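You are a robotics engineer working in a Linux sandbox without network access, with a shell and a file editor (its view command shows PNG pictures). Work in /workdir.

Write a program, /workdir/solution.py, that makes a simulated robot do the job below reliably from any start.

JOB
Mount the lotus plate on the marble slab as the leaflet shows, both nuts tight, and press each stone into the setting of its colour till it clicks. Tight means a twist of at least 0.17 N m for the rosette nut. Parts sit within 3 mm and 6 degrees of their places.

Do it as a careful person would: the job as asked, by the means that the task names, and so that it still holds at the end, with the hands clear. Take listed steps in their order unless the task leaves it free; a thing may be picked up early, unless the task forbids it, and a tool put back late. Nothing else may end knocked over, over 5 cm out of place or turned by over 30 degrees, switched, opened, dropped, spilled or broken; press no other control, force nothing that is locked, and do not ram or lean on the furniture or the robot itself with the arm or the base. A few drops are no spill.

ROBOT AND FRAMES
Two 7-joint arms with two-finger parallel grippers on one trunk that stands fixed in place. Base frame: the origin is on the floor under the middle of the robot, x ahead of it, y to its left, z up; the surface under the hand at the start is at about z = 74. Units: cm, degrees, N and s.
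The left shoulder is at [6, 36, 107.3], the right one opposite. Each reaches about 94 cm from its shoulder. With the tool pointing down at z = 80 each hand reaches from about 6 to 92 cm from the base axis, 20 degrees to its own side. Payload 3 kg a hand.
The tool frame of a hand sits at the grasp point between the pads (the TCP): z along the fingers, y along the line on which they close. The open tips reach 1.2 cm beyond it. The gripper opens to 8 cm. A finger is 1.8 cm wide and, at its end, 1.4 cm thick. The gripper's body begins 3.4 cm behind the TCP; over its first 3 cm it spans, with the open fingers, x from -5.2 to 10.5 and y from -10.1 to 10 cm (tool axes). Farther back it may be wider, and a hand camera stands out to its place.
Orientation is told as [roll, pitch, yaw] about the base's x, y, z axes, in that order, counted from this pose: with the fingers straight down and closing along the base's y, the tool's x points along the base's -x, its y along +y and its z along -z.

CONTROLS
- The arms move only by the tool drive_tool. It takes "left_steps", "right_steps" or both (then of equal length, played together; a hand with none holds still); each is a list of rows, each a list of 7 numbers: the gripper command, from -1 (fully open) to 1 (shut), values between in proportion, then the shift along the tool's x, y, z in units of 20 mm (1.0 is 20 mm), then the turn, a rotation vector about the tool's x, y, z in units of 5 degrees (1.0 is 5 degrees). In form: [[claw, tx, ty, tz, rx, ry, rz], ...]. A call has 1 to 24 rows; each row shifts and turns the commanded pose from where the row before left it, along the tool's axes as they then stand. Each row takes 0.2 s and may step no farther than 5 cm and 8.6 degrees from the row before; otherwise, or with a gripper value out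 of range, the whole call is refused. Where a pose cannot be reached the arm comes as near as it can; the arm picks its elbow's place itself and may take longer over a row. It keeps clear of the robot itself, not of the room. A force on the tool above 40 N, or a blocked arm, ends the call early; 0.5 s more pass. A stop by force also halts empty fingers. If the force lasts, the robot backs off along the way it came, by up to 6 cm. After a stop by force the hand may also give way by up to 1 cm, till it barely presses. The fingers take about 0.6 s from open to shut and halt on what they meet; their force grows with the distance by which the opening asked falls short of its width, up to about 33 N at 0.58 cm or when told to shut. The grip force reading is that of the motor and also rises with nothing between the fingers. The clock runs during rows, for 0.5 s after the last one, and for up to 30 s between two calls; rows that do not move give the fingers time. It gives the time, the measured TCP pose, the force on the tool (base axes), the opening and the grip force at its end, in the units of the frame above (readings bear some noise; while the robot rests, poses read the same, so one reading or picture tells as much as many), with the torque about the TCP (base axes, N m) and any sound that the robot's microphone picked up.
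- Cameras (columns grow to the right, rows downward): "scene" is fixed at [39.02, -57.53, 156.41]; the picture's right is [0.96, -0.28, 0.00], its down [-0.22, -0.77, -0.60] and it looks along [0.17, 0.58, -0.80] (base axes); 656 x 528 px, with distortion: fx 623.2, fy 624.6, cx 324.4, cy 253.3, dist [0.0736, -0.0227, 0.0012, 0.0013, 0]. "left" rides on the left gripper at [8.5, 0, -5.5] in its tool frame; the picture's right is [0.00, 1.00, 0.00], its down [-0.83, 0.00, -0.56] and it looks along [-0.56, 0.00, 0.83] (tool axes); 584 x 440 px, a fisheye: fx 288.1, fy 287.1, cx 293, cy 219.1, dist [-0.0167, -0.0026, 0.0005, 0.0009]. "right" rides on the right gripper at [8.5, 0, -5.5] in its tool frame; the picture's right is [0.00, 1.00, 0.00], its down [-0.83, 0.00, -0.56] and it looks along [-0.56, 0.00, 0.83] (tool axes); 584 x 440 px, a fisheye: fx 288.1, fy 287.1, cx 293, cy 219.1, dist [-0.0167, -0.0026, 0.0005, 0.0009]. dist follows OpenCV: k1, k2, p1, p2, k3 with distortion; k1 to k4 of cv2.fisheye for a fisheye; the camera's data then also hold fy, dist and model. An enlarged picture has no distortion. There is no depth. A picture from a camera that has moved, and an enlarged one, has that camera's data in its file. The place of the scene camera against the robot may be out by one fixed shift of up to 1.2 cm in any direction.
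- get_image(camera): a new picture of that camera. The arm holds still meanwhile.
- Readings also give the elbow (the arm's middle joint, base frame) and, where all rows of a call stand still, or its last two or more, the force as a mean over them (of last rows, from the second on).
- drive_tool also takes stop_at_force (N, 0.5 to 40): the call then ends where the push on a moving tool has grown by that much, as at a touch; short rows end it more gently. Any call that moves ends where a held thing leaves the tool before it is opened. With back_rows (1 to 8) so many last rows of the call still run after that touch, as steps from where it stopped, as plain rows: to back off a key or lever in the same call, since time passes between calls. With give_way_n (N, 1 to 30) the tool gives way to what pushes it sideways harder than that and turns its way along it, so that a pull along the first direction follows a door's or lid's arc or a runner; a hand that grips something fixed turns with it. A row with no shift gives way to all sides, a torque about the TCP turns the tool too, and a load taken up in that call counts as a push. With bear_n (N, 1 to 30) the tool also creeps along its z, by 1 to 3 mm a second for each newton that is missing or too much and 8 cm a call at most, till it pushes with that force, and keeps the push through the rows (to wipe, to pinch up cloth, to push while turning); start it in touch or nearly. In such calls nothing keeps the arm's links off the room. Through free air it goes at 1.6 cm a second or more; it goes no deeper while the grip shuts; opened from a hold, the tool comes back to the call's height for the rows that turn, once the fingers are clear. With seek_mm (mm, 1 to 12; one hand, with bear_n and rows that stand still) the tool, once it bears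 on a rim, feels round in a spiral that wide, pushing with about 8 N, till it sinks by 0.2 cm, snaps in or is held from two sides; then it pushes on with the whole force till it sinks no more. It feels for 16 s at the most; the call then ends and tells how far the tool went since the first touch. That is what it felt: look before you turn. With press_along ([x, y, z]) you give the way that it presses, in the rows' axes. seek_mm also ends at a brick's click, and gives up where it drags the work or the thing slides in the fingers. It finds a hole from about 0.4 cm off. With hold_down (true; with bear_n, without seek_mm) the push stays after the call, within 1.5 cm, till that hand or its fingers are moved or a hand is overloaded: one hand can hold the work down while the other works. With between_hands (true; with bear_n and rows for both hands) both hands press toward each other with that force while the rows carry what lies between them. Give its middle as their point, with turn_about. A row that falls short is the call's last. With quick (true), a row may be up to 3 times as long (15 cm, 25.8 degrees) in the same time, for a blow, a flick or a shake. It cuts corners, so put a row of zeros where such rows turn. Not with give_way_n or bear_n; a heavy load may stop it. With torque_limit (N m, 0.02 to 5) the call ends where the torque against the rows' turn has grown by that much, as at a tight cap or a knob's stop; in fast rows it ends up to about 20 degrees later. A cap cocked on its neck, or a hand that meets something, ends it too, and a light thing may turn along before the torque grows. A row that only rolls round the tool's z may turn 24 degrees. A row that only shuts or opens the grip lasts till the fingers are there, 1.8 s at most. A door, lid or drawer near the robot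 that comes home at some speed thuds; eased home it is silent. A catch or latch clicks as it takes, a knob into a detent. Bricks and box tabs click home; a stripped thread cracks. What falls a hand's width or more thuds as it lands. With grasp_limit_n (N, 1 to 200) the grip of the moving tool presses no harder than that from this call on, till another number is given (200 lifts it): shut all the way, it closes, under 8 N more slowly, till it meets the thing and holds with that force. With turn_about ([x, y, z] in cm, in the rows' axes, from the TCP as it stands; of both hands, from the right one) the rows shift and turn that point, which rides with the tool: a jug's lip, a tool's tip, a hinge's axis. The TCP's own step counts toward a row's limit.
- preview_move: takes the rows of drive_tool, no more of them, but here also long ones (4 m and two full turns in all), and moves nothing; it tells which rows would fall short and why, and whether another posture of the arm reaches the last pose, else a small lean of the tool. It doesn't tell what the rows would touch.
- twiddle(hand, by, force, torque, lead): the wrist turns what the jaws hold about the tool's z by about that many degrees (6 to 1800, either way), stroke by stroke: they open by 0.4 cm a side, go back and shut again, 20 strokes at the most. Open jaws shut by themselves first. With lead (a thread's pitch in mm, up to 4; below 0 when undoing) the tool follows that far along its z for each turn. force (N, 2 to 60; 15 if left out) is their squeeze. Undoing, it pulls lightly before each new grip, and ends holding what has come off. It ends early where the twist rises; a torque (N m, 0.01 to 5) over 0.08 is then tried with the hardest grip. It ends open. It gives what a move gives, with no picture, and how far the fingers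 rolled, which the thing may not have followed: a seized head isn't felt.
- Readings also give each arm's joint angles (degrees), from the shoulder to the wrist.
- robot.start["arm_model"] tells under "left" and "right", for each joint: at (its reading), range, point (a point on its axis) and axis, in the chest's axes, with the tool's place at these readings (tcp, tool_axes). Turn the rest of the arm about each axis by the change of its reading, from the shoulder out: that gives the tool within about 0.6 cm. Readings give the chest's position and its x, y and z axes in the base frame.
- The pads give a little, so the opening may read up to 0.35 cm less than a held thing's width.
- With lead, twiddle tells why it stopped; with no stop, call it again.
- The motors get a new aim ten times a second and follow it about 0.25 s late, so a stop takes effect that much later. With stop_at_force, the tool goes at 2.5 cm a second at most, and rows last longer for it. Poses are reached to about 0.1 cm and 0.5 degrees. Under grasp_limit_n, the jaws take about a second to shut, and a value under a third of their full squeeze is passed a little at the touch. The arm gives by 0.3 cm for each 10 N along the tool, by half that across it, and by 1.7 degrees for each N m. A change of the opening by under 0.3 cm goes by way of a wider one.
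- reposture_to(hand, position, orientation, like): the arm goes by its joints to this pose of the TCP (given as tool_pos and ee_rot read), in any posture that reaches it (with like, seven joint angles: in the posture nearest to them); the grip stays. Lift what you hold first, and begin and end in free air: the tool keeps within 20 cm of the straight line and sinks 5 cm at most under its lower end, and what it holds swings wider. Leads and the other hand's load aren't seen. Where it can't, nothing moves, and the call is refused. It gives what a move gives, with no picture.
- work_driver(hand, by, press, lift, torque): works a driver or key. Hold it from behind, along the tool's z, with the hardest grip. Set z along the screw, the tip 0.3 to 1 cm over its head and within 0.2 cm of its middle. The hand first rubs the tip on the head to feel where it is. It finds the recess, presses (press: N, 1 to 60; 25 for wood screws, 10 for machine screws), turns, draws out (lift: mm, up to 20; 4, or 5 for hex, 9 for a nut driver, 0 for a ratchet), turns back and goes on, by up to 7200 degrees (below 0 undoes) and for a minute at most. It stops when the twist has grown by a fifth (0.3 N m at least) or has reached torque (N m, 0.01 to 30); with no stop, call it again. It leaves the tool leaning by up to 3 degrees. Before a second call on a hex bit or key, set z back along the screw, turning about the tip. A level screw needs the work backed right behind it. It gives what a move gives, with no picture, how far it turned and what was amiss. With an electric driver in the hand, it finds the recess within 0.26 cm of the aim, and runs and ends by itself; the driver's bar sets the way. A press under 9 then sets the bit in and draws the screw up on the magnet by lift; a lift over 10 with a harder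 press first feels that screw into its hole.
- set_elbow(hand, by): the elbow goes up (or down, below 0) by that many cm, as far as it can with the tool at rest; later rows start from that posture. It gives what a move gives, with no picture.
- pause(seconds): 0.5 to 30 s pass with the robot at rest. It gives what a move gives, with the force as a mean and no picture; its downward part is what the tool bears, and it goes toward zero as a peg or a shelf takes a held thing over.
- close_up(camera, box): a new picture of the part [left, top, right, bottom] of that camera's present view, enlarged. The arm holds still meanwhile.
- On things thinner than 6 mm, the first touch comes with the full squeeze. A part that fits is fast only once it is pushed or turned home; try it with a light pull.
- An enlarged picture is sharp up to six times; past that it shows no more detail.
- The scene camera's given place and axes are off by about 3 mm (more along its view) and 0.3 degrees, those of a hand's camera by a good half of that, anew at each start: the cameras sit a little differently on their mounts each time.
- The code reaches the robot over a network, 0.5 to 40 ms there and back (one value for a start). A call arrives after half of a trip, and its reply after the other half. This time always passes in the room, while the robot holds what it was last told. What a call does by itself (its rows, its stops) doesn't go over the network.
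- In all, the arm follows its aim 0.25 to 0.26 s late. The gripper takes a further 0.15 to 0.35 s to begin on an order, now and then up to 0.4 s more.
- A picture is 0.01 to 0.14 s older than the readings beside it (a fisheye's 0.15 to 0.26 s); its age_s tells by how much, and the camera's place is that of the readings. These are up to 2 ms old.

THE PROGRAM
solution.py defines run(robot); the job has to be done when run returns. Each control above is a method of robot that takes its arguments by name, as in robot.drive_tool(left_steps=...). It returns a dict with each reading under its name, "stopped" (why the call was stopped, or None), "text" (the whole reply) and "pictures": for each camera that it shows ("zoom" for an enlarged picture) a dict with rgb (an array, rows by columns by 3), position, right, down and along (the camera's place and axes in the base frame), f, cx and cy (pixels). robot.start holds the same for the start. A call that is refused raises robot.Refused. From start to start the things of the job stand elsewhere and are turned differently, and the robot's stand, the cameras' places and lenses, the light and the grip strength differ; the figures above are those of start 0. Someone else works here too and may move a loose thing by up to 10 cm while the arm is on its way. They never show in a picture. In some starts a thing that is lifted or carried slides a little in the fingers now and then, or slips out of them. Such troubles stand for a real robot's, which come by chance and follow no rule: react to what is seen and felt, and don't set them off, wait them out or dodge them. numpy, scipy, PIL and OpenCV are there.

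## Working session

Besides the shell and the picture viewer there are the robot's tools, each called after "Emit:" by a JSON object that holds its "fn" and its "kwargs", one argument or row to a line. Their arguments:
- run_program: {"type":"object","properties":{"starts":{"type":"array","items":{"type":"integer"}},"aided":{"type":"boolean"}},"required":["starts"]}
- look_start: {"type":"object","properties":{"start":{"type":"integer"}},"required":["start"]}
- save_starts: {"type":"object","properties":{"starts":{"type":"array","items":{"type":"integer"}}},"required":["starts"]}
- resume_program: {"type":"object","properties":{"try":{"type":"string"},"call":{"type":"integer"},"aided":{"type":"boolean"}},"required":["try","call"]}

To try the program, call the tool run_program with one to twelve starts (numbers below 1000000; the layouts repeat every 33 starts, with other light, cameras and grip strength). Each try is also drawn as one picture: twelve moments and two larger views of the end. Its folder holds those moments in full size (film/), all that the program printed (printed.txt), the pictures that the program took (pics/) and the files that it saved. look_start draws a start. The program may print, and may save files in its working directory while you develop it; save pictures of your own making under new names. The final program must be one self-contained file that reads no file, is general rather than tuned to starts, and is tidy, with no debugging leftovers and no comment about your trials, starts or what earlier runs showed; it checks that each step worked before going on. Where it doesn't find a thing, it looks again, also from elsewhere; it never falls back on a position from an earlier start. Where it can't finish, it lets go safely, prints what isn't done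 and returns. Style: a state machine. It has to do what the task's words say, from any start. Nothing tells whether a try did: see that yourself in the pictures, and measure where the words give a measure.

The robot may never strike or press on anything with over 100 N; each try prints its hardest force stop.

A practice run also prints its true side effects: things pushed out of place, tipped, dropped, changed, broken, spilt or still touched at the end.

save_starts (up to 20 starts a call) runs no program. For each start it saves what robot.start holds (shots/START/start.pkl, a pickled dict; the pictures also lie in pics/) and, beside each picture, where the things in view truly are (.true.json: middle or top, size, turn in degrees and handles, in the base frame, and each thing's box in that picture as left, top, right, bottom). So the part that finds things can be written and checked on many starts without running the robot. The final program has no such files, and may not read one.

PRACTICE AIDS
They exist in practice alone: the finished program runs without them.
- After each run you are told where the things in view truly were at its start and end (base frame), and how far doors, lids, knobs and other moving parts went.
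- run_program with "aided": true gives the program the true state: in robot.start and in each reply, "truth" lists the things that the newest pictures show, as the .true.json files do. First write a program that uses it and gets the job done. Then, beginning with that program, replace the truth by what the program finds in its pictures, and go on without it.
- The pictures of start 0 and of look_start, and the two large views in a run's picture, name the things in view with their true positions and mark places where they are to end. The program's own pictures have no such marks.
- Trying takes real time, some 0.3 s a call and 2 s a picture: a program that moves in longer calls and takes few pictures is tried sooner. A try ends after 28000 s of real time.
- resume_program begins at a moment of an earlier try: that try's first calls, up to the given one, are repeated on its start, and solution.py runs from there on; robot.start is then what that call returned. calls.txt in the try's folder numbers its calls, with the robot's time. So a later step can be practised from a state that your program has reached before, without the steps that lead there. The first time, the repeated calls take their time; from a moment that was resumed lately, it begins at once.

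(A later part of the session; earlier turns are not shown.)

```bash
cd /workdir; ls; ls dev dev/src; wc -l dev/src/*.py; cat mk.sh; grep -n "DEBUG\|STEP(" dev/src/*.py; ls runs | tail -30
```

```text
dev
log.txt
mk.sh
pics
runs
shots
solution.py
start0
view
dev:
base.py
both.sh
c1.py
cache
cal005.npy
col0.py
col1.py
dat.py
drops.py
e1.py
e2.py
e3.py
e4.py
e5.py
e6.py
e7.py
e8.py
e9.py
ed.py
exp_drop.py
exp_nut.py
exp_pop.py
exp_survey.py
fake.py
gmm.py
h1.py
h2.py
h3.py
h4.py
lay.py
log.py
meas.py
mont.py
old_solution.py
prep.py
rp.py
showpics.py
src
t1.py
t10.py
t11.py
t12.py
t13.py
t14.py
t15.py
t16.py
t17.py
t18.py
t19.py
t2.py
t20.py
t21.py
t22.py
t23.py
t3.py
t4.py
t5.py
t6.py
t7.py
t8.py
t9.py
tl.sh
tr2.py
truth.py
util.py
v1.py
v2.py
v3.py
v4.py

dev/src:
00_head.py
05_geom.py
10_pic.py
20_find.py
25_edges.py
27_colours.py
28_evidence.py
30_shape.py
40_world.py
50_arm.py
60_plan.py
70_job.py
    40 dev/src/00_head.py
   118 dev/src/05_geom.py
    61 dev/src/10_pic.py
   125 dev/src/20_find.py
    88 dev/src/25_edges.py
    25 dev/src/27_colours.py
    64 dev/src/28_evidence.py
   241 dev/src/30_shape.py
   116 dev/src/40_world.py
   282 dev/src/50_arm.py
   115 dev/src/60_plan.py
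   714 dev/src/70_job.py
  1989 total
#!/bin/bash
# mk.sh [extra dev files]: concatenates the sources
cd /workdir; cat dev/src/*.py > solution.py; for f in "$@"; do cat dev/$f.py >> solution.py; done
dev/src/70_job.py:114:            DEBUG('on plate', best.kind, self.world.plate.local(best.pose.p), round(best.pose.tilt), best.clarity)
dev/src/70_job.py:286:            DEBUG('on plate', kind, world.plate.local(fits[0].pose.p), round(fits[0].pose.tilt), fits[0].clarity)
dev/src/70_job.py:406:        DEBUG('hold', kind, moved.p - middle.p, Rotation.from_matrix(moved.R).as_rotvec(degrees=True)[1], best, score(middle))
dev/src/70_job.py:467:        DEBUG('plate in hand', off.p, Rotation.from_matrix(off.R).as_rotvec(degrees=True), round(share, 2))
dev/src/70_job.py:474:        DEBUG('plate down', round(height, 2), arm.reading("ft_force"))
dev/src/70_job.py:524:        DEBUG('nut touch', goal.local(arm.pose.p), arm.reading("ft_force"), length)
dev/src/70_job.py:527:            DEBUG('nut seek', goal.local(arm.pose.p), arm.reading("ft_force"), arm.reply["stopped"])
dev/src/70_job.py:573:        DEBUG('stroke', length, round(self.turned), bool(stopped), self.arm.reading("moment"), self.arm.reading("ft_force"), self.arm.gap)
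dev/src/70_job.py:587:            STEP(arm, unloaded)
dev/src/70_job.py:599:        DEBUG('nut seat', seat.local(seen.p))
dev/src/70_job.py:621:        DEBUG('plate', before.local(world.plate.p))
dev/src/70_job.py:627:        DEBUG('push', name, goal.local(arm.pose.p), arm.reading("ft_force"), world.clicks)
dev/src/70_job.py:630:            DEBUG('seek', name, goal.local(arm.pose.p), arm.reading("ft_force"), world.clicks)
dev/src/70_job.py:652:                    DEBUG('again', name, tools[k].local(arm.pose.p), self.world.clicks)
028_start50
028_start62
029_start108
029_start34
029_start36
029_start40
029_start43
029_start46
029_start47
029_start51
029_start52
029_start68
029_start81
029_start83
030_start34
030_start40
030_start43
030_start47
030_start51
030_start53
030_start54
030_start68
030_start81
030_start83
031_start55
031_start56
031_start61
031_start65
031_start93
031_start95
```

```bash
cd /workdir; cat dev/src/70_job.py
```

```text
# ---------------------------------------------------------------------------------------------- the state machine

SURVEY = (("left", 56, 18), ("left", 82, 18), ("left", 82, -6), ("right", 56, -6), ("right", 56, -30), ("right", 82, -30))
PATIENCE = 8            # setbacks after which a step of the leaflet is given up
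THREAD_TURNS = 2400     # degrees from the stud's tip to the plate
TIGHT = 0.17            # N m
NUT_OPENING = 3.3
LOOSE = "a stone that came loose"


def from_slant(degrees):
    """A cost for viewpoints: the line of sight should be so far from the vertical."""
    return lambda sight, tools: np.abs(angle_between(sight, UP) - degrees) / 10


class Job:
    """Each state is a method that does one step, checks it and returns the next state, or raises a Setback."""

    def __init__(self, robot):
        self.robot, self.world = robot, World()
        self.arms = {side: Arm(robot, side, self.world) for side in SHOULDER}
        self.arm = self.arms["left"]
        self.todo, self.undone = ["plate", "nut", "nut", *STONE_ORDER], []
        self.setbacks = self.searches = self.restagings = 0
        self.calibrated = self.mounted = False
        self.part = None            # the loose part being dealt with; None for the plate
        self.grips, self.shunned = [], []
        self.grip = None            # the grip in force, while the hand carries something
        self.destination = None     # the state that delivers it
        self.last_place = None      # where a missing part was last seen
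        self.ruled_out = []         # places where it has been looked for
        self.hints = []             # places on the slab where it seems to lie
        self.blobs = []             # places where something was seen but not recognised
        self.unread = []            # pictures that wait till the cameras are calibrated
        self.stud = None            # the stud whose nut is being turned
        self.turned = 0.0           # how far it has been turned

    def run(self):
        state = self.survey
        while state is not None:
            try:
                state = state()
            except (Setback, self.robot.Refused) as trouble:
                print(f"{state.__name__}: {trouble}")
                self.setbacks += 1
                state = self.recover if state not in (self.recover, self.finish) or self.setbacks < 2 * PATIENCE else None
        left_over = self.undone + self.todo
        print("Not done: " + ", ".join(left_over) if left_over else "The plate is mounted, both nuts are tight and all stones are set.")

    # ------------------------------------------------------------------------------------------ looking

    def use(self, arm):
        """Makes this the working arm and parks the other one."""
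        for other in self.arms.values():
            if other is not arm:
                other.park()
        self.arm = arm

    def look(self, target, distance, radius, cost, off_axis=(10.0, 34.0), preferred=None):
        """A picture of the target from the cheapest free viewpoint."""
        options = []
        for arm in [self.arm] if self.grip else self.arms.values():
            tools, sight = arm.viewpoints(target, distance, off_axis)
            if len(sight):
                costs = cost(sight, tools) + arm.effort(tools) + arm.awkwardness(tools)
                costs += (arm is not self.arm) + 50 * (preferred not in (None, arm))
                options += [(costs[k], arm, tools[k]) for k in np.argsort(costs)[:6]]
        for _, arm, tool in sorted(options, key=lambda option: option[0]):
            self.use(arm)
            if arm.go(tool):
                if not self.grip:
                    arm.set_opening(8.0)
                return arm.picture(target, radius)
        raise Setback("there is no free view of the place")

    def look_round(self, target, distance, radius, preferred=None, count=2):
        """One picture from above and the others from different sides."""
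        pictures = [self.look(target, distance, radius, from_slant(0), preferred=preferred)]

        def cost(sight, tools):
            alike = sum(np.maximum(35 + 20 * k - angle_between(sight, picture.camera.p - target), 0) for k, picture in enumerate(pictures))
            return from_slant(42)(sight, tools) + alike / 5

        while len(pictures) < count:
            pictures.append(self.look(target, distance, radius, cost, preferred=self.arm))
        return pictures

    def overview(self):
        """Wide and sharp pictures of the whole work place, from other sides at each search."""
        def cost(sight, tools):
            wanted = turn(130 * self.searches, 25 * min(self.searches, 1))[:, 2]
            return angle_between(sight, wanted) / 4 + 3 * np.abs(np.sin(np.radians(2 * tools.yaw)))

        wide, sharp = [], []
        for side, *place in SURVEY:
            wide.append(self.look(np.r_[place, BOARD_Z], 34, 18.3, cost, (19.0,), self.arms[side]))
            sharp += self.arm.tiles(np.r_[place, BOARD_Z], 18.3)
        self.searches += 1
        return wide, sharp

    def note_parts(self, pictures):
        found, self.blobs = find_parts(pictures, self.world)
        known = self.world.parts
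        known += [part for part in found if (part.clarity > 1.6 or not self.world.over_slab(part.pose.p))
                  and all(np.linalg.norm(part.pose.p - other.pose.p) > 1.2 for other in known)]

    def examine(self, place):
        """Measures the parts at this place from close by; returns them."""
        nearer = min(self.arms.values(), key=lambda arm: np.linalg.norm(SHOULDER[arm.side] - place) - 8 * (arm is self.arm))
        if self.world.over_slab(place):
            best = find_on_slab(self.todo[0], self.look_round(place, 17, 4, nearer, 3), self.world)[0]
            DEBUG('on plate', best.kind, self.world.plate.local(best.pose.p), round(best.pose.tilt), best.clarity)
            found = [best] if best.clarity > (0.55 if best.kind == "white" else 1.1) else []
        else:
            found = find_parts(self.look_round(place, 17, 4, nearer), self.world, place)[0]
        for part in found:
            part.examined = np.linalg.norm((part.pose.p - place)[:2]) < 2.2
        kept = [old for old in self.world.parts if np.linalg.norm((old.pose.p - place)[:2]) > 2.0
                and all(np.linalg.norm(old.pose.p - new.pose.p) > 1.2 for new in found if new.examined)]
        self.world.parts = kept + [new for new in found if all(np.linalg.norm(old.pose.p - new.pose.p) > 1.2 for old in kept)]
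        return [part for part in found if part.examined]

    def slab_views(self, arm):
        """Four pictures of the slab with the hand turned and tilted differently in each."""
        pictures, taken = [], []
        for pitch, off_axis in ((20, 22.0), (-12, 30.0), (45, 14.0), (0, 22.0)):
            def cost(sight, tools):
                alike = sum(np.maximum(90 - angle_between(tools.R[..., 1], R[:, 1]), 0) for R in taken)
                return np.abs(angles_of(arm.side, tools)[0][:, 1] - pitch) / 10 + alike / 15

            pictures.append(self.look(self.world.slab.p, 25, 13, cost, (off_axis,), arm))
            taken.append(self.arm.pose.R)
        return pictures

    def measure_plate(self):
        """Measures the plate where it was last seen; tells whether it is still there."""
        world = self.world
        pictures = self.look_round(world.plate.p, 22, 10.5)
        pose, share = fit_resting(plate_edges(world.filled), world.plate, pictures, 0.5, [world.board, world.slab])
        if share > 0.4:
            world.plate = pose
        return share > 0.4

    def recheck_plate(self):
        """Corrects the mounted plate's place by a picture from where the hand is; tells whether it is still there."""
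        world = self.world
        picture = self.arm.picture((world.plate.p + self.arm.pose([0, 0, 4.0])) / 2, 8)
        pose, share = fit_edges(plate_edges(world.filled), world.plate, [picture], 0.3, (20, 20, 1e3, 1e3, 1e3, 10))
        if share > 0.3:
            world.plate = pose
        return share > 0.3

    # ------------------------------------------------------------------------------------------ states: finding things

    def survey(self):
        world = self.world
        pictures, self.unread = self.overview()
        if world.leaflet is None:
            board = find_board(pictures)
            if board is None:
                raise Setback("the work board was not found")
            for arm in self.arms.values():
                arm.grey[:] = board_colour([picture for picture in pictures if picture.grey is arm.grey], board)
            world.board = fit_edges(BOARD_EDGES, board, pictures, 0.5, LEVEL)[0]
            world.leaflet = find_leaflet(pictures, world.board)
            if world.leaflet is None:
                raise Setback("the leaflet was not found")
        slab = find_slab(pictures, world.leaflet)
        if slab is None:
            raise Setback("the slab was not found")
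        self.move_slab(fit_edges(SLAB_EDGES, slab, pictures, 0.9, (0, 0, 10, 1, 1, 0))[0])
        if not self.mounted and not (self.grip and self.part is None):
            world.plate = find_plate(pictures, BOARD_Z, world.leaflet) or find_plate(pictures, world.slab.p[2], world.leaflet)
        return self.measure_slab

    def move_slab(self, pose):
        if self.mounted:
            self.world.plate = pose @ self.world.slab.inverse() @ self.world.plate
        self.world.slab = pose

    def measure_slab(self):
        """The slab's exact pose; the first time it also shows how each camera sits on its hand."""
        level, poses = [Pose([0, 0, BOARD_Z + SLAB_SIZE[2]])], []
        for arm in [self.arm] if self.calibrated else [self.arms["right"], self.arms["left"]]:
            pose, share = fit_resting(SLAB_EDGES, self.world.slab, self.slab_views(arm), 0.5, level, not self.calibrated)
            if share < 0.45:
                self.world.slab_lost = True
                raise Setback("the slab is not where it was")
            poses.append(pose)
        self.move_slab(Pose(np.mean([pose.p for pose in poses], 0), Rotation.from_matrix([pose.R for pose in poses]).mean().as_matrix()))
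        self.calibrated, self.world.slab_lost = True, False
        if self.unread:
            self.note_parts(self.unread)
            self.unread = []
        return self.destination if self.grip else self.choose

    def choose(self):
        if not self.todo:
            return self.finish
        if self.stud is not None:
            return self.tighten if self.turned > THREAD_TURNS else self.run_down
        return {"plate": self.locate_plate, LOOSE: self.press_again}.get(self.todo[0], self.locate_part)

    def advance(self):
        """Ticks off the present step of the leaflet."""
        world = self.world
        if self.todo.pop(0) == LOOSE:
            world.clicks = len(world.filled)
        if world.clicks < len(world.filled):
            self.todo.insert(0, LOOSE)
        self.setbacks = self.searches = self.restagings = 0
        self.shunned, self.ruled_out, self.hints, self.last_place, self.stud = [], [], [], None, None
        return self.choose

    def locate_plate(self):
        world = self.world
        self.part = None
        if world.plate is not None and not self.measure_plate():
            pictures = [self.look(world.plate.p, 34, 20, from_slant(0), (19.0,))]
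            world.plate = find_plate(pictures, float(world.floor(world.plate.p)), world.leaflet)
            if world.plate is not None and not self.measure_plate():
                world.plate = None
        if world.plate is None:
            raise Setback("the plate was not found")
        off = world.slab.inverse() @ world.plate
        if np.hypot(*off.p[:2]) < 0.25 and abs(off.p[2]) < 0.2 and abs(off.yaw) < 2 and off.tilt < 2:
            self.mounted = True
            return self.advance
        world.parts = [part for part in world.parts if min(solid.distance(part.pose.p) for solid in plate_solids(world.plate)) > 0.7]
        holds = ways_to_hold(BOSS)
        holds = holds[(holds.fingertips(BOSS) > 0.92) & (holds.poses.tilt > 150) & (np.abs(holds.poses.p[:, 0]) < 0.45)]
        holds = Holds((holds.poses[:, None] @ SPINS[None]).flat(), *np.repeat([holds.widths, holds.costs], len(SPINS.p), axis=1))
        seat = (world.slab @ BOSS_MIDDLE).flat()
        self.grips = plan_grips(self.arms.values(), (world.plate @ BOSS_MIDDLE).flat(), holds, ["red"], self.shunned,
                                lambda arm, some: delivery_costs(arm, seat, some, PLATE_PIECES)[1][:, 0], spare=0.55)
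        self.destination = self.mount_plate
        return self.pick

    def likely_places(self, kind):
        """Where a part of this kind may be, the likeliest first; the longer the search, the more is doubted."""
        parts = sorted(self.world.parts, key=lambda part: (not part.examined, -part.lead))
        kinds = [part.kind for part in parts]
        places = self.hints + [part.pose.p for part in parts if part.kind == kind]
        places += [part.pose.p for part in sorted(parts, key=lambda part: -part.clarity)
                   if part.pose.tilt > 50 or kinds.count(part.kind) > self.todo.count(part.kind) or self.searches > 1 + part.examined]
        places += self.blobs[:8] if self.searches > 1 else []
        return [place for place in places if all(np.linalg.norm(place - other) > 1.2 for other in self.ruled_out)]

    def locate_part(self):
        """Examines the likeliest place for the part that is needed next."""
        kind = self.todo[0]
        places = self.likely_places(kind)
        if self.last_place is not None or not places:
            return self.search
        place = places[0]
        expected = any(part.pose.p is place and part.kind == kind and part.clarity > 1.2 for part in self.world.parts)
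        self.ruled_out.append(place)
        seen = self.examine(place)
        found = [part for part in seen if part.kind == kind]
        if not found:
            self.ruled_out += [part.pose.p for part in seen]
            self.last_place = place if expected else None
            return self.locate_part
        self.part, self.ruled_out, self.hints = max(found, key=lambda part: part.clarity), [], []
        return self.plan_pick

    def search(self):
        """Looks for a missing part: first round its last place, then everywhere; and on the slab, if that is in vain."""
        world, kind, place = self.world, self.todo[0], self.last_place
        self.ruled_out, self.last_place = [], None
        if place is not None:
            place, pictures = place * [1, 1, 0] + BOARD_Z * UP, []
            for slant in (0, 30):
                self.look(place, 28, 15, from_slant(slant))
                pictures += self.arm.tiles(place, 15)
            self.note_parts(pictures)
        elif self.searches > 3:
            self.setbacks = PATIENCE
            raise Setback("it was not found")
        else:
            self.note_parts(self.overview()[1])
< truncated lines 284-429 >
... 2] < BOARD_Z + 0.1 and all(np.linalg.norm(spots[k] - spot) > 5 for spot in chosen):
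                chosen.append(spots[k])
        return chosen[:8]

    def set_down(self):
        """Stands the part on a free spot, or turns it as far toward standing as this hold allows."""
        arm, part, grip = self.arm, self.part, self.grip
        self.measure_hold()
        outcomes = np.minimum(set_down_costs(part.shape, grip.hold.flat())[0], 30 + slant_cost(SET_DOWN_PITCHES))
        for spot in self.free_spots():
            yaw, choice = grid(range(0, 360, 20), np.argsort(outcomes)[:3]).astype(int).T
            bodies = Pose(R=hand_turn(yaw, SET_DOWN_PITCHES[choice])) @ grip.hold
            bodies = Pose(spot + part.shape.depth(bodies.axis)[:, None] * UP, bodies.R)
            tools = bodies @ grip.hold.inverse()
            k = self.bring(tools, arm.costs(tools, grip.width + 1.2) + outcomes[choice], 3.5 * UP)
            if k is not None:
                break
        else:
            raise Setback("no free spot could be reached")
        arm.slide(tools[k].shifted(-0.12 * UP), 0.4, stop_at_force=2.5)
        self.world.parts.append(Part(part.kind, arm.pose @ grip.hold, part.clarity, part.lead, True))
        self.let_go(grip.width + 1.2)
        self.restagings += 1
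        if self.restagings > 5:
            raise Setback("it could not be stood upright")
        return self.choose

    # ------------------------------------------------------------------------------------------ states: the plate

    def mount_plate(self):
        arm, grip, world = self.arm, self.grip, self.world
        tools, costs = delivery_costs(arm, (world.slab @ BOSS_MIDDLE).flat(), self.present_hold())
        if self.bring(tools[0], costs[0], 3.0 * world.slab.axis) is None:
            raise Setback("the plate cannot be brought over the slab")
        picture = arm.picture(arm.pose(grip.hold.p), 8)
        expected = arm.pose @ grip.hold @ BOSS_MIDDLE.inverse()
        seen, share = fit_edges(plate_edges(["red"]), expected, [picture], 0.6, (3, 3, 10, 1, 1, 0.3))
        off = expected.inverse() @ seen
        DEBUG('plate in hand', off.p, Rotation.from_matrix(off.R).as_rotvec(degrees=True), round(share, 2))
        if share > 0.4:
            grip.hold = arm.pose.inverse() @ seen @ BOSS_MIDDLE
        goal = world.slab @ BOSS_MIDDLE @ grip.hold.inverse()
        arm.settle(goal.shifted((STUD_HEIGHT + 0.3) * world.slab.axis))
        arm.slide(goal.shifted(-0.15 * world.slab.axis), 0.25, stop_at_force=4)
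        height = (arm.pose.p - goal.p) @ world.slab.axis
        DEBUG('plate down', round(height, 2), arm.reading("ft_force"))
        if height > STUD_HEIGHT - 0.4 and arm.holds(grip.width) and self.setbacks < PATIENCE:
            world.slab_lost = True
            raise Setback("the plate's holes missed the studs")
        world.plate = world.slab
        self.let_go(grip.width + 1.0)
        self.restagings += 1
        if self.restagings > 2:
            world.slab_lost = True
            raise Setback("the plate does not come to lie on the studs")
        return self.locate_plate

    # ------------------------------------------------------------------------------------------ states: the nuts

    def stroke(self, arm, stud, fingertips=1.0, longest=216):
        """The tool's pose at the start of the best free stroke round the stud, and its length; that is 0 if there is none."""
        tools = self.world.slab @ Pose([stud, 0, fingertips + TIP], hand_turn(np.arange(0, 360, 6)))
        twists = angles_of(arm.side, tools)[1]
        order = np.argsort(-twists)[np.sort(-twists).searchsorted(-140):]
        costs = np.where(twists > -140, arm.costs(tools, NUT_OPENING, skip=[stud]), np.inf)[order]
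        for count in range(longest // 6, 3, -2):
            windows = np.lib.stride_tricks.sliding_window_view(costs, count + 1).mean(1)
            if np.isfinite(windows.min()):
                return tools[order[windows.argmin()]], 6 * count
        return None, 0

    def studs_for(self, arm):
        """The bare studs round which this hand has room to turn, the nearest first."""
        studs = [stud for stud in STUDS if stud not in self.world.nuts and self.stroke(arm, stud)[1]]
        return sorted(studs, key=lambda stud: np.linalg.norm(self.world.nut_seat(stud).p - SHOULDER[arm.side]))

    def start_nut(self):
        """Sets the nut on a stud's tip and gives it its first turn."""
        arm, grip, world = self.arm, self.grip, self.world
        studs = self.studs_for(arm)
        if not studs or not self.fit_for_seat(self.present_hold())[0]:
            return self.set_down
        stud = studs[0]
        start, length = self.stroke(arm, stud)
        seat = Pose(world.nut_seat(stud, STUD_HEIGHT).p, start.R @ swing(grip.hold.axis, -UP) @ grip.hold.R)
        if self.bring((seat @ grip.hold.inverse()).flat(), np.zeros(1), 2.0 * world.slab.axis) is None:
            return self.set_down
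        if not self.measure_hold():
            raise Setback("the nut slid in the fingers")
        if not self.recheck_plate():
            world.slab_lost = True
            raise Setback("the plate is not where it was")
        goal, up = seat @ grip.hold.inverse(), world.slab.axis
        arm.settle(goal.shifted(0.25 * up), 0.04)
        arm.slide(goal.shifted(-0.8 * up), 0.1, stop_at_force=3)
        DEBUG('nut touch', goal.local(arm.pose.p), arm.reading("ft_force"), length)
        if (goal.p - arm.pose.p) @ up < 0.35:
            arm.seek(-up, 5, 3)
            DEBUG('nut seek', goal.local(arm.pose.p), arm.reading("ft_force"), arm.reply["stopped"])
        if not 0.3 < (goal.p - arm.pose.p) @ up < 0.72 or not arm.holds(grip.width):
            world.slab_lost = True
            raise Setback("the nut did not go onto the stud")
        arm.play([[1, 0, 0, 0.04, 0, 0, 0]], grasp_limit_n=15)
        arm.roll(length, 18)
        arm.set_opening(NUT_OPENING)
        arm.load, self.grip = (), None
        world.nuts.append(stud)
        self.stud, self.turned = stud, length
        return self.run_down

    def reach_round_nut(self, fingertips, longest):
        """Brings the open fingers round the nut at the start of a stroke; returns the stroke's length."""
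        if self.turned > 2 * THREAD_TURNS:
            self.setbacks = PATIENCE
            raise Setback("the nut turns without getting tight")
        start, length = self.stroke(self.arm, self.stud, fingertips, longest)
        if not length:
            self.use(next(arm for arm in self.arms.values() if arm is not self.arm))
            raise Setback("the hand has no room to turn the nut")
        arm = self.arm
        arm.set_opening(NUT_OPENING)
        if np.linalg.norm(arm.pose.p - start.p) > 2.5:
            if not arm.go(start.shifted(-3.5 * start.axis), then=[start]):
                raise Setback("the hand cannot get back to the nut")
        else:
            arm.roll(angles_of(arm.side, arm.pose)[1] - angles_of(arm.side, start)[1] or 0.01)
        if arm.slide(start, 0.4, stop_at_force=6):
            raise Setback("the fingers met something beside the nut")
        arm.settle(start, 0.07)
        return length

    def grip_nut(self, force):
        if not self.arm.shut(2 * SHAPES["nut"].radius + 0.04, force):
            self.world.nuts.remove(self.stud)
            self.last_place, self.stud = self.arm.pose.p, None
            raise Setback("the nut is not on its stud")

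    def run_down(self):
        """One stroke with a light grip, to spin the nut down till it meets the plate."""
        length, arm = self.reach_round_nut(1.0, 216), self.arm
        self.grip_nut(15)
        before = angles_of(arm.side, arm.pose)[1]
        stopped = arm.roll(length, torque_limit=0.07)
        self.turned += max(before - angles_of(arm.side, arm.pose)[1], 60)
        DEBUG('stroke', length, round(self.turned), bool(stopped), self.arm.reading("moment"), self.arm.reading("ft_force"), self.arm.gap)
        return self.tighten if self.turned > THREAD_TURNS * (0.7 if stopped else 1.15) else self.run_down

    def tighten(self):
        """Turns on in small steps with the hardest grip, till the twist is ample or the pads ride up on the flutes."""
        length, arm = self.reach_round_nut(0.75, 120), self.arm
        unloaded = arm.resting_twist()
        self.grip_nut(200)
        enough = TIGHT + np.interp(self.turned, [THREAD_TURNS, 1.5 * THREAD_TURNS], [0.06, 0.01])
        narrowest, twists = arm.gap, []
        for rolled in np.arange(0, length, 1.5):
            arm.roll(1.5)
            twists.append(arm.twist - unloaded)
            narrowest, twist = min(narrowest, arm.gap), sum(twists[-4:]) / 4
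            STEP(arm, unloaded)
            if twist > 2 * TIGHT or (twist > enough and rolled > 36 and arm.gap > narrowest + 0.035):
                print(f"A nut holds a twist of {twist:.2f} N m.")
                return self.inspect_nut
        self.turned += length
        return self.run_down

    def inspect_nut(self):
        self.let_go(NUT_OPENING)
        seat = self.world.nut_seat(self.stud)
        views = views_of(self.look_round(seat.p, 17, 3, self.arm), seat.p)
        seen = climb(lambda pose: likeness("nut", pose, views)[0], seat, FREE_STEPS[:3])[0]
        DEBUG('nut seat', seat.local(seen.p))
        if seat.local(seen.p)[2] > 0.3:
            raise Setback("the nut is tight before it meets the plate")
        return self.advance

    # ------------------------------------------------------------------------------------------ states: the stones

    def press_stone(self):
        arm, grip, world, name = self.arm, self.grip, self.world, self.todo[0]
        if not self.fit_for_seat(self.present_hold())[0]:
            return self.set_down
        up = world.plate.axis
        tools, costs = delivery_costs(arm, self.seats(), self.present_hold())
        k = self.bring(tools[0], costs[0], 3.0 * up)
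        if k is None:
            return self.set_down
        if not self.measure_hold():
            raise Setback("the stone slid in the fingers")
        before = world.plate
        if not self.recheck_plate():
            world.slab_lost = True
            raise Setback("the plate is not where it was")
        DEBUG('plate', before.local(world.plate.p))
        goal = self.seats()[k] @ grip.hold.inverse()
        depth = mouth(name)[1] - SETTING_FLOOR
        arm.settle(goal.shifted((depth + 0.2) * up), 0.04)
        clicks = world.clicks
        arm.slide(goal.shifted(-0.25 * up), 0.12, stop_at_force=5)
        DEBUG('push', name, goal.local(arm.pose.p), arm.reading("ft_force"), world.clicks)
        if world.clicks <= clicks and arm.holds(grip.width):
            arm.seek(-up, 10, 4)
            DEBUG('seek', name, goal.local(arm.pose.p), arm.reading("ft_force"), world.clicks)
        sunk = (arm.pose.p - goal.p) @ up < depth - 0.1
        if world.clicks <= clicks and not (sunk and arm.resists_pull(up)):
            raise Setback(f"the {name} stone did not click into its setting")
        world.filled.append(name)
        self.let_go(grip.width + RELEASE)
        return self.advance

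    def push_on(self, name):
        """Presses on a stone in its setting with the shut fingers; tells whether they met it."""
        top, up = self.world.seat(name) @ Pose([0, 0, SHAPES[name].height / 2]), self.world.plate.axis
        turns = hand_turn(*grid(range(0, 360, 15), (-24, 0, 24, 40)).T)
        lowest = np.outer(-np.sign(turns[:, 2, 0].round(2)), [PAD_HALF_WIDTH, 0, 0]) + [0, 0, TIP]
        tools = Pose(top.p, turns) @ Pose(-lowest)
        for arm in sorted(self.arms.values(), key=lambda arm: arm is not self.arm):
            costs = arm.costs(tools, 0.1, skip=[name]) + arm.effort(tools)
            for k in np.argsort(costs)[:min(np.isfinite(costs).sum(), 6)]:
                self.use(arm)
                arm.set_opening(0.1)
                if arm.go(tools[k].shifted(2.5 * up), then=[tools[k]]):
                    arm.settle(tools[k].shifted(0.7 * up), 0.1)
                    met = arm.slide(tools[k].shifted(-0.7 * up), 0.1, stop_at_force=8)
                    DEBUG('again', name, tools[k].local(arm.pose.p), self.world.clicks)
                    arm.rise(3.0)
                    return bool(met)
        raise Setback(f"the {name} stone cannot be reached")

    def press_again(self):
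        """A click is missing: presses on the last stone, then on its neighbours, till it is heard."""
        world = self.world
        last = SETTINGS[world.filled[-1]] if world.filled else 0
        for name in sorted(world.filled, key=lambda name: np.linalg.norm(SETTINGS[name] - last)):
            if world.clicks < len(world.filled) and not self.push_on(name):
                world.filled.remove(name)
                self.todo.insert(1, name)
        return self.advance

    # ------------------------------------------------------------------------------------------ states: trouble and the end

    def recover(self):
        """Gets the hand clear after a setback and decides where to take the work up again."""
        arm, world = self.arm, self.world
        if self.grip and not arm.holds(self.grip.width):
            self.last_place, self.grip, arm.load = arm.pose.p, None, ()
            if self.part is None:
                world.plate = None
        if not self.grip and arm.opening == 0:
            arm.set_opening(arm.gap + RELEASE)
        if arm.room(arm.pose.flat())[0] < 1.5:
            arm.rise(3.0)
        if self.setbacks > PATIENCE:
            return self.give_up
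        if world.leaflet is None or world.slab is None or (world.plate is None and not self.grip):
            return self.survey
        if world.slab_lost or not self.calibrated:
            return self.survey if self.setbacks % 2 == 0 and not self.grip else self.find_slab_again
        if self.grip:
            return self.set_down if self.part and self.setbacks % 2 == 0 else self.destination
        return self.choose

    def find_slab_again(self):
        pictures = [self.look(self.world.slab.p, 38, 23, from_slant(0), (14.0,))]
        slab = find_slab(pictures, self.world.leaflet)
        if slab is not None and np.linalg.norm((slab.p - self.world.slab.p)[:2]) > 0.5:
            self.move_slab(fit_edges(SLAB_EDGES, slab, pictures, 0.9, (0, 0, 10, 1, 1, 0))[0])
        return self.measure_slab

    def give_up(self):
        """Leaves the present step undone; what the hand holds is first lowered till it rests, and let go."""
        if self.grip:
            arm = self.arm
            arm.slide(arm.pose.shifted((TABLE_Z - arm.pose.p[2]) * UP), 0.5, stop_at_force=3)
            self.let_go(self.grip.width + 1.0)
        if not self.mounted or not self.todo:
            return self.finish
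        self.undone.append(self.todo[0])
        return self.advance

    def finish(self):
        for arm in self.arms.values():
            arm.park()


def run(robot):
    Job(robot).run()
```

```bash
cd /workdir; sed -n 283,432p dev/src/70_job.py
```

```text
            self.note_parts(self.overview()[1])
        if sum(part.kind == kind and part.clarity > 1.2 for part in world.parts) < self.todo.count(kind):
            fits = find_on_slab(kind, self.look_round(world.slab.p + UP, 24, 14, count=3), world)
            DEBUG('on plate', kind, world.plate.local(fits[0].pose.p), round(fits[0].pose.tilt), fits[0].clarity)
            self.hints = [part.pose.p for part in fits if part.clarity > 0.2]
        return self.locate_part

    # ------------------------------------------------------------------------------------------ states: picking up and setting down

    def seats(self):
        """The poses at which the part that is needed next may be delivered."""
        if self.todo[0] != "nut":
            return self.world.seat(self.todo[0]) @ SPINS
        seats = [self.world.nut_seat(stud, 0.9) @ SPINS for stud in STUDS if stud not in self.world.nuts]
        return Pose(np.vstack([seat.p for seat in seats]), np.vstack([seat.R for seat in seats]))

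    def fit_for_seat(self, holds):
        """Which of these holds leave the lower end of the part free to enter its seat."""
        kind = self.todo[0]
        tips = holds.fingertips(SHAPES[kind])
        if kind == "nut":
            return (tips > 0.15) & (holds.poses.tilt > 174) & (np.abs(holds.poses.p[:, 0]) < 0.35)
        return (tips > mouth(kind)[1] - SETTING_FLOOR + 0.1) & (holds.poses.tilt > 125)

    def plan_restaging(self, part):
        """Grips to stand the part on a free spot; where there are few, also such that the closing fingers must turn it."""
        holds, grips = ways_to_hold(part.shape), []
        costs = holds.costs + set_down_costs(part.shape, holds.poses).min(1)
        body = Pose(part.pose.p, turn(np.degrees(np.arctan2(part.pose.axis[1], part.pose.axis[0])), part.pose.tilt))
        for skew in (0, 8, 16, 26):
            bodies = body @ (SPINS[:, None] @ Pose(R=turn(0, 0, np.unique([-skew, skew])))[None]).flat()
            grips += plan_grips(self.arms.values(), bodies, Holds(holds.poses, holds.widths, costs + skew / 6), [part], self.shunned,
                                spare=0.45 + part.shape.height * skew / 80)
            if len(grips) > 3:
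                break
        return sorted(grips, key=lambda grip: grip.cost)

    def plan_pick(self):
        """Straight to the seat if that can be; else the part, or one that is in the way, is first stood on a free spot."""
        part = self.part
        self.grips, self.destination = [], self.start_nut if part.kind == "nut" else self.press_stone
        if part.pose.tilt < 2:
            holds, seats = ways_to_hold(part.shape), self.seats()
            arms = [arm for arm in self.arms.values() if part.kind != "nut" or self.studs_for(arm)]
            self.grips = plan_grips(arms, part.pose @ SPINS, holds[self.fit_for_seat(holds)], [part], self.shunned,
                                    lambda arm, some: delivery_costs(arm, seats, some)[1].min(1))
        if not self.grips or (self.grips[0].cost > 7 and not self.restagings):
            self.grips, self.destination = self.plan_restaging(part), self.set_down
        if not self.grips:
            near = [other for other in self.world.parts if other is not part and np.linalg.norm(other.pose.p - part.pose.p) < 6]
            for other in sorted(near, key=lambda other: np.linalg.norm(other.pose.p - part.pose.p)):
                if not other.examined:
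                    self.examine(other.pose.p)
                    other.examined = True
                    return self.locate_part
                self.part, self.grips = other, self.plan_restaging(other)
                if self.grips:
                    break
        return self.pick

    def pick(self):
        world, part = self.world, self.part
        for grip in self.grips:
            arm, tool = grip.arm, grip.tool
            self.use(arm)
            arm.set_opening(grip.opening)
            if arm.go(tool.shifted(3.5 * arm.upward(tool)), then=[tool]):
                break
            self.shunned.append(tool)
        else:
            raise Setback("no way was found to grip it")
        self.shunned.append(tool)
        if part is None:
            there = fit_edges(plate_edges(), world.plate, [arm.picture(world.plate.p, 7)], 0.15, 100)[1] > 0.3
        else:
            there = presence(part.kind, part.pose, [arm.picture(part.pose.p, 3)]) > 0.45
        if not there:
            raise Setback("it is no longer where it was")
        arm.settle(tool.shifted(1.8 * arm.upward(tool)), 0.1)
        if arm.slide(tool, 0.4, stop_at_force=4):
            raise Setback("the fingers met something on their way down")
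        arm.settle(tool, 0.07)
        body = arm.pose.inverse() @ tool @ grip.hold
        if not arm.shut(grip.width) or arm.reply["stopped"]:
            raise Setback(f"the fingers did not close on it cleanly: {arm.gap:.1f} cm for {grip.width:.1f}")
        self.shunned.pop()
        grip.hold = Pose(body.p * [1, 0, 1], grip.hold.R)
        self.grip = grip
        if part is None:
            arm.load = np.vstack([(grip.hold @ BOSS_MIDDLE.inverse())(solid.outline()) for solid in plate_solids(Pose())[:3]])
            world.plate = None
        else:
            arm.load = grip.hold(part.shape.hull)
            world.parts.remove(part)
        if arm.rise(3.0) or not arm.holds(grip.width):
            raise Setback("it slipped as it was lifted")
        return self.destination

    def bring(self, tools, costs, lift):
        """Carries the load to `lift` over the cheapest of these poses that can be reached; returns its index or None."""
        costs = costs + 0.5 * self.arm.effort(tools)
        for k in np.argsort(costs)[:min(np.isfinite(costs).sum(), 10)]:
            if self.arm.go(tools[k].shifted(lift), then=[tools[k]]):
                if not self.arm.holds(self.grip.width):
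                    raise Setback("it slipped out on the way")
                return k
        return None

    def present_hold(self):
        return Holds(self.grip.hold.flat(), np.array([self.grip.width]), np.zeros(1))

    def measure_hold(self):
        """Measures how far the part has slid down or tipped between the fingers; tells whether that is little."""
        arm, grip, kind = self.arm, self.grip, self.part.kind
        middle = Pose(grip.hold.p)
        views = views_of([arm.picture(arm.pose(middle.p), 2.6)], arm.pose(middle.p))
        tool = arm.pose

        def score(moved):
            strain = np.sum((moved.p - middle.p) ** 2) / 3 + (moved.tilt / 45) ** 2
            return likeness(kind, tool @ moved @ Pose(R=grip.hold.R), views, least=0.0)[0] / SHAPES[kind].section - strain

        moved, best = climb(score, middle, [np.r_[0.2 * arm.upward() @ tool.R, 0, 0, 0], [0, 0, 0, 0, 8, 0]])
        DEBUG('hold', kind, moved.p - middle.p, Rotation.from_matrix(moved.R).as_rotvec(degrees=True)[1], best, score(middle))
        slid = best > score(middle) + 0.3 and (np.linalg.norm(moved.p - middle.p) > 0.2 or moved.tilt > 8)
        if slid:
            grip.hold = moved @ Pose(R=grip.hold.R)
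            arm.load = grip.hold(self.part.shape.hull)
        return not slid

    def let_go(self, opening, height=3.5):
        self.arm.set_opening(opening)
        self.arm.load, self.grip = (), None
        self.arm.rise(height)

    def free_spots(self):
        """Level places with room round them that both hands reach well."""
        world = self.world
        spots = grid(np.arange(max(world.board.p[0] + TABLE_EDGE + 10, 40), 76, 2), range(-30, 31, 2), [0])
        spots[:, 2] = world.floor(spots)
        level = np.ptp(world.floor(spots[:, None] + grid((-3, 3), (-3, 3), [0])), axis=1) < 0.1
        room = world.distance(spots + UP, ("table", "board"), 8.0)
        stretch = np.max([np.linalg.norm((spots - shoulder)[:, :2], axis=1) for shoulder in SHOULDER.values()], axis=0)
        costs = (8 - room) / 2 + np.maximum(stretch - 70, 0) / 5 + np.linalg.norm(spots - self.arm.pose.p, axis=1) / 25
        chosen = []
        for k in np.argsort(costs):
            if level[k] and room[k] > 2.5 and spots[k, 2] < BOARD_Z + 0.1 and all(np.linalg.norm(spots[k] - spot) > 5 for spot in chosen):
                chosen.append(spots[k])
        return chosen[:8]
```

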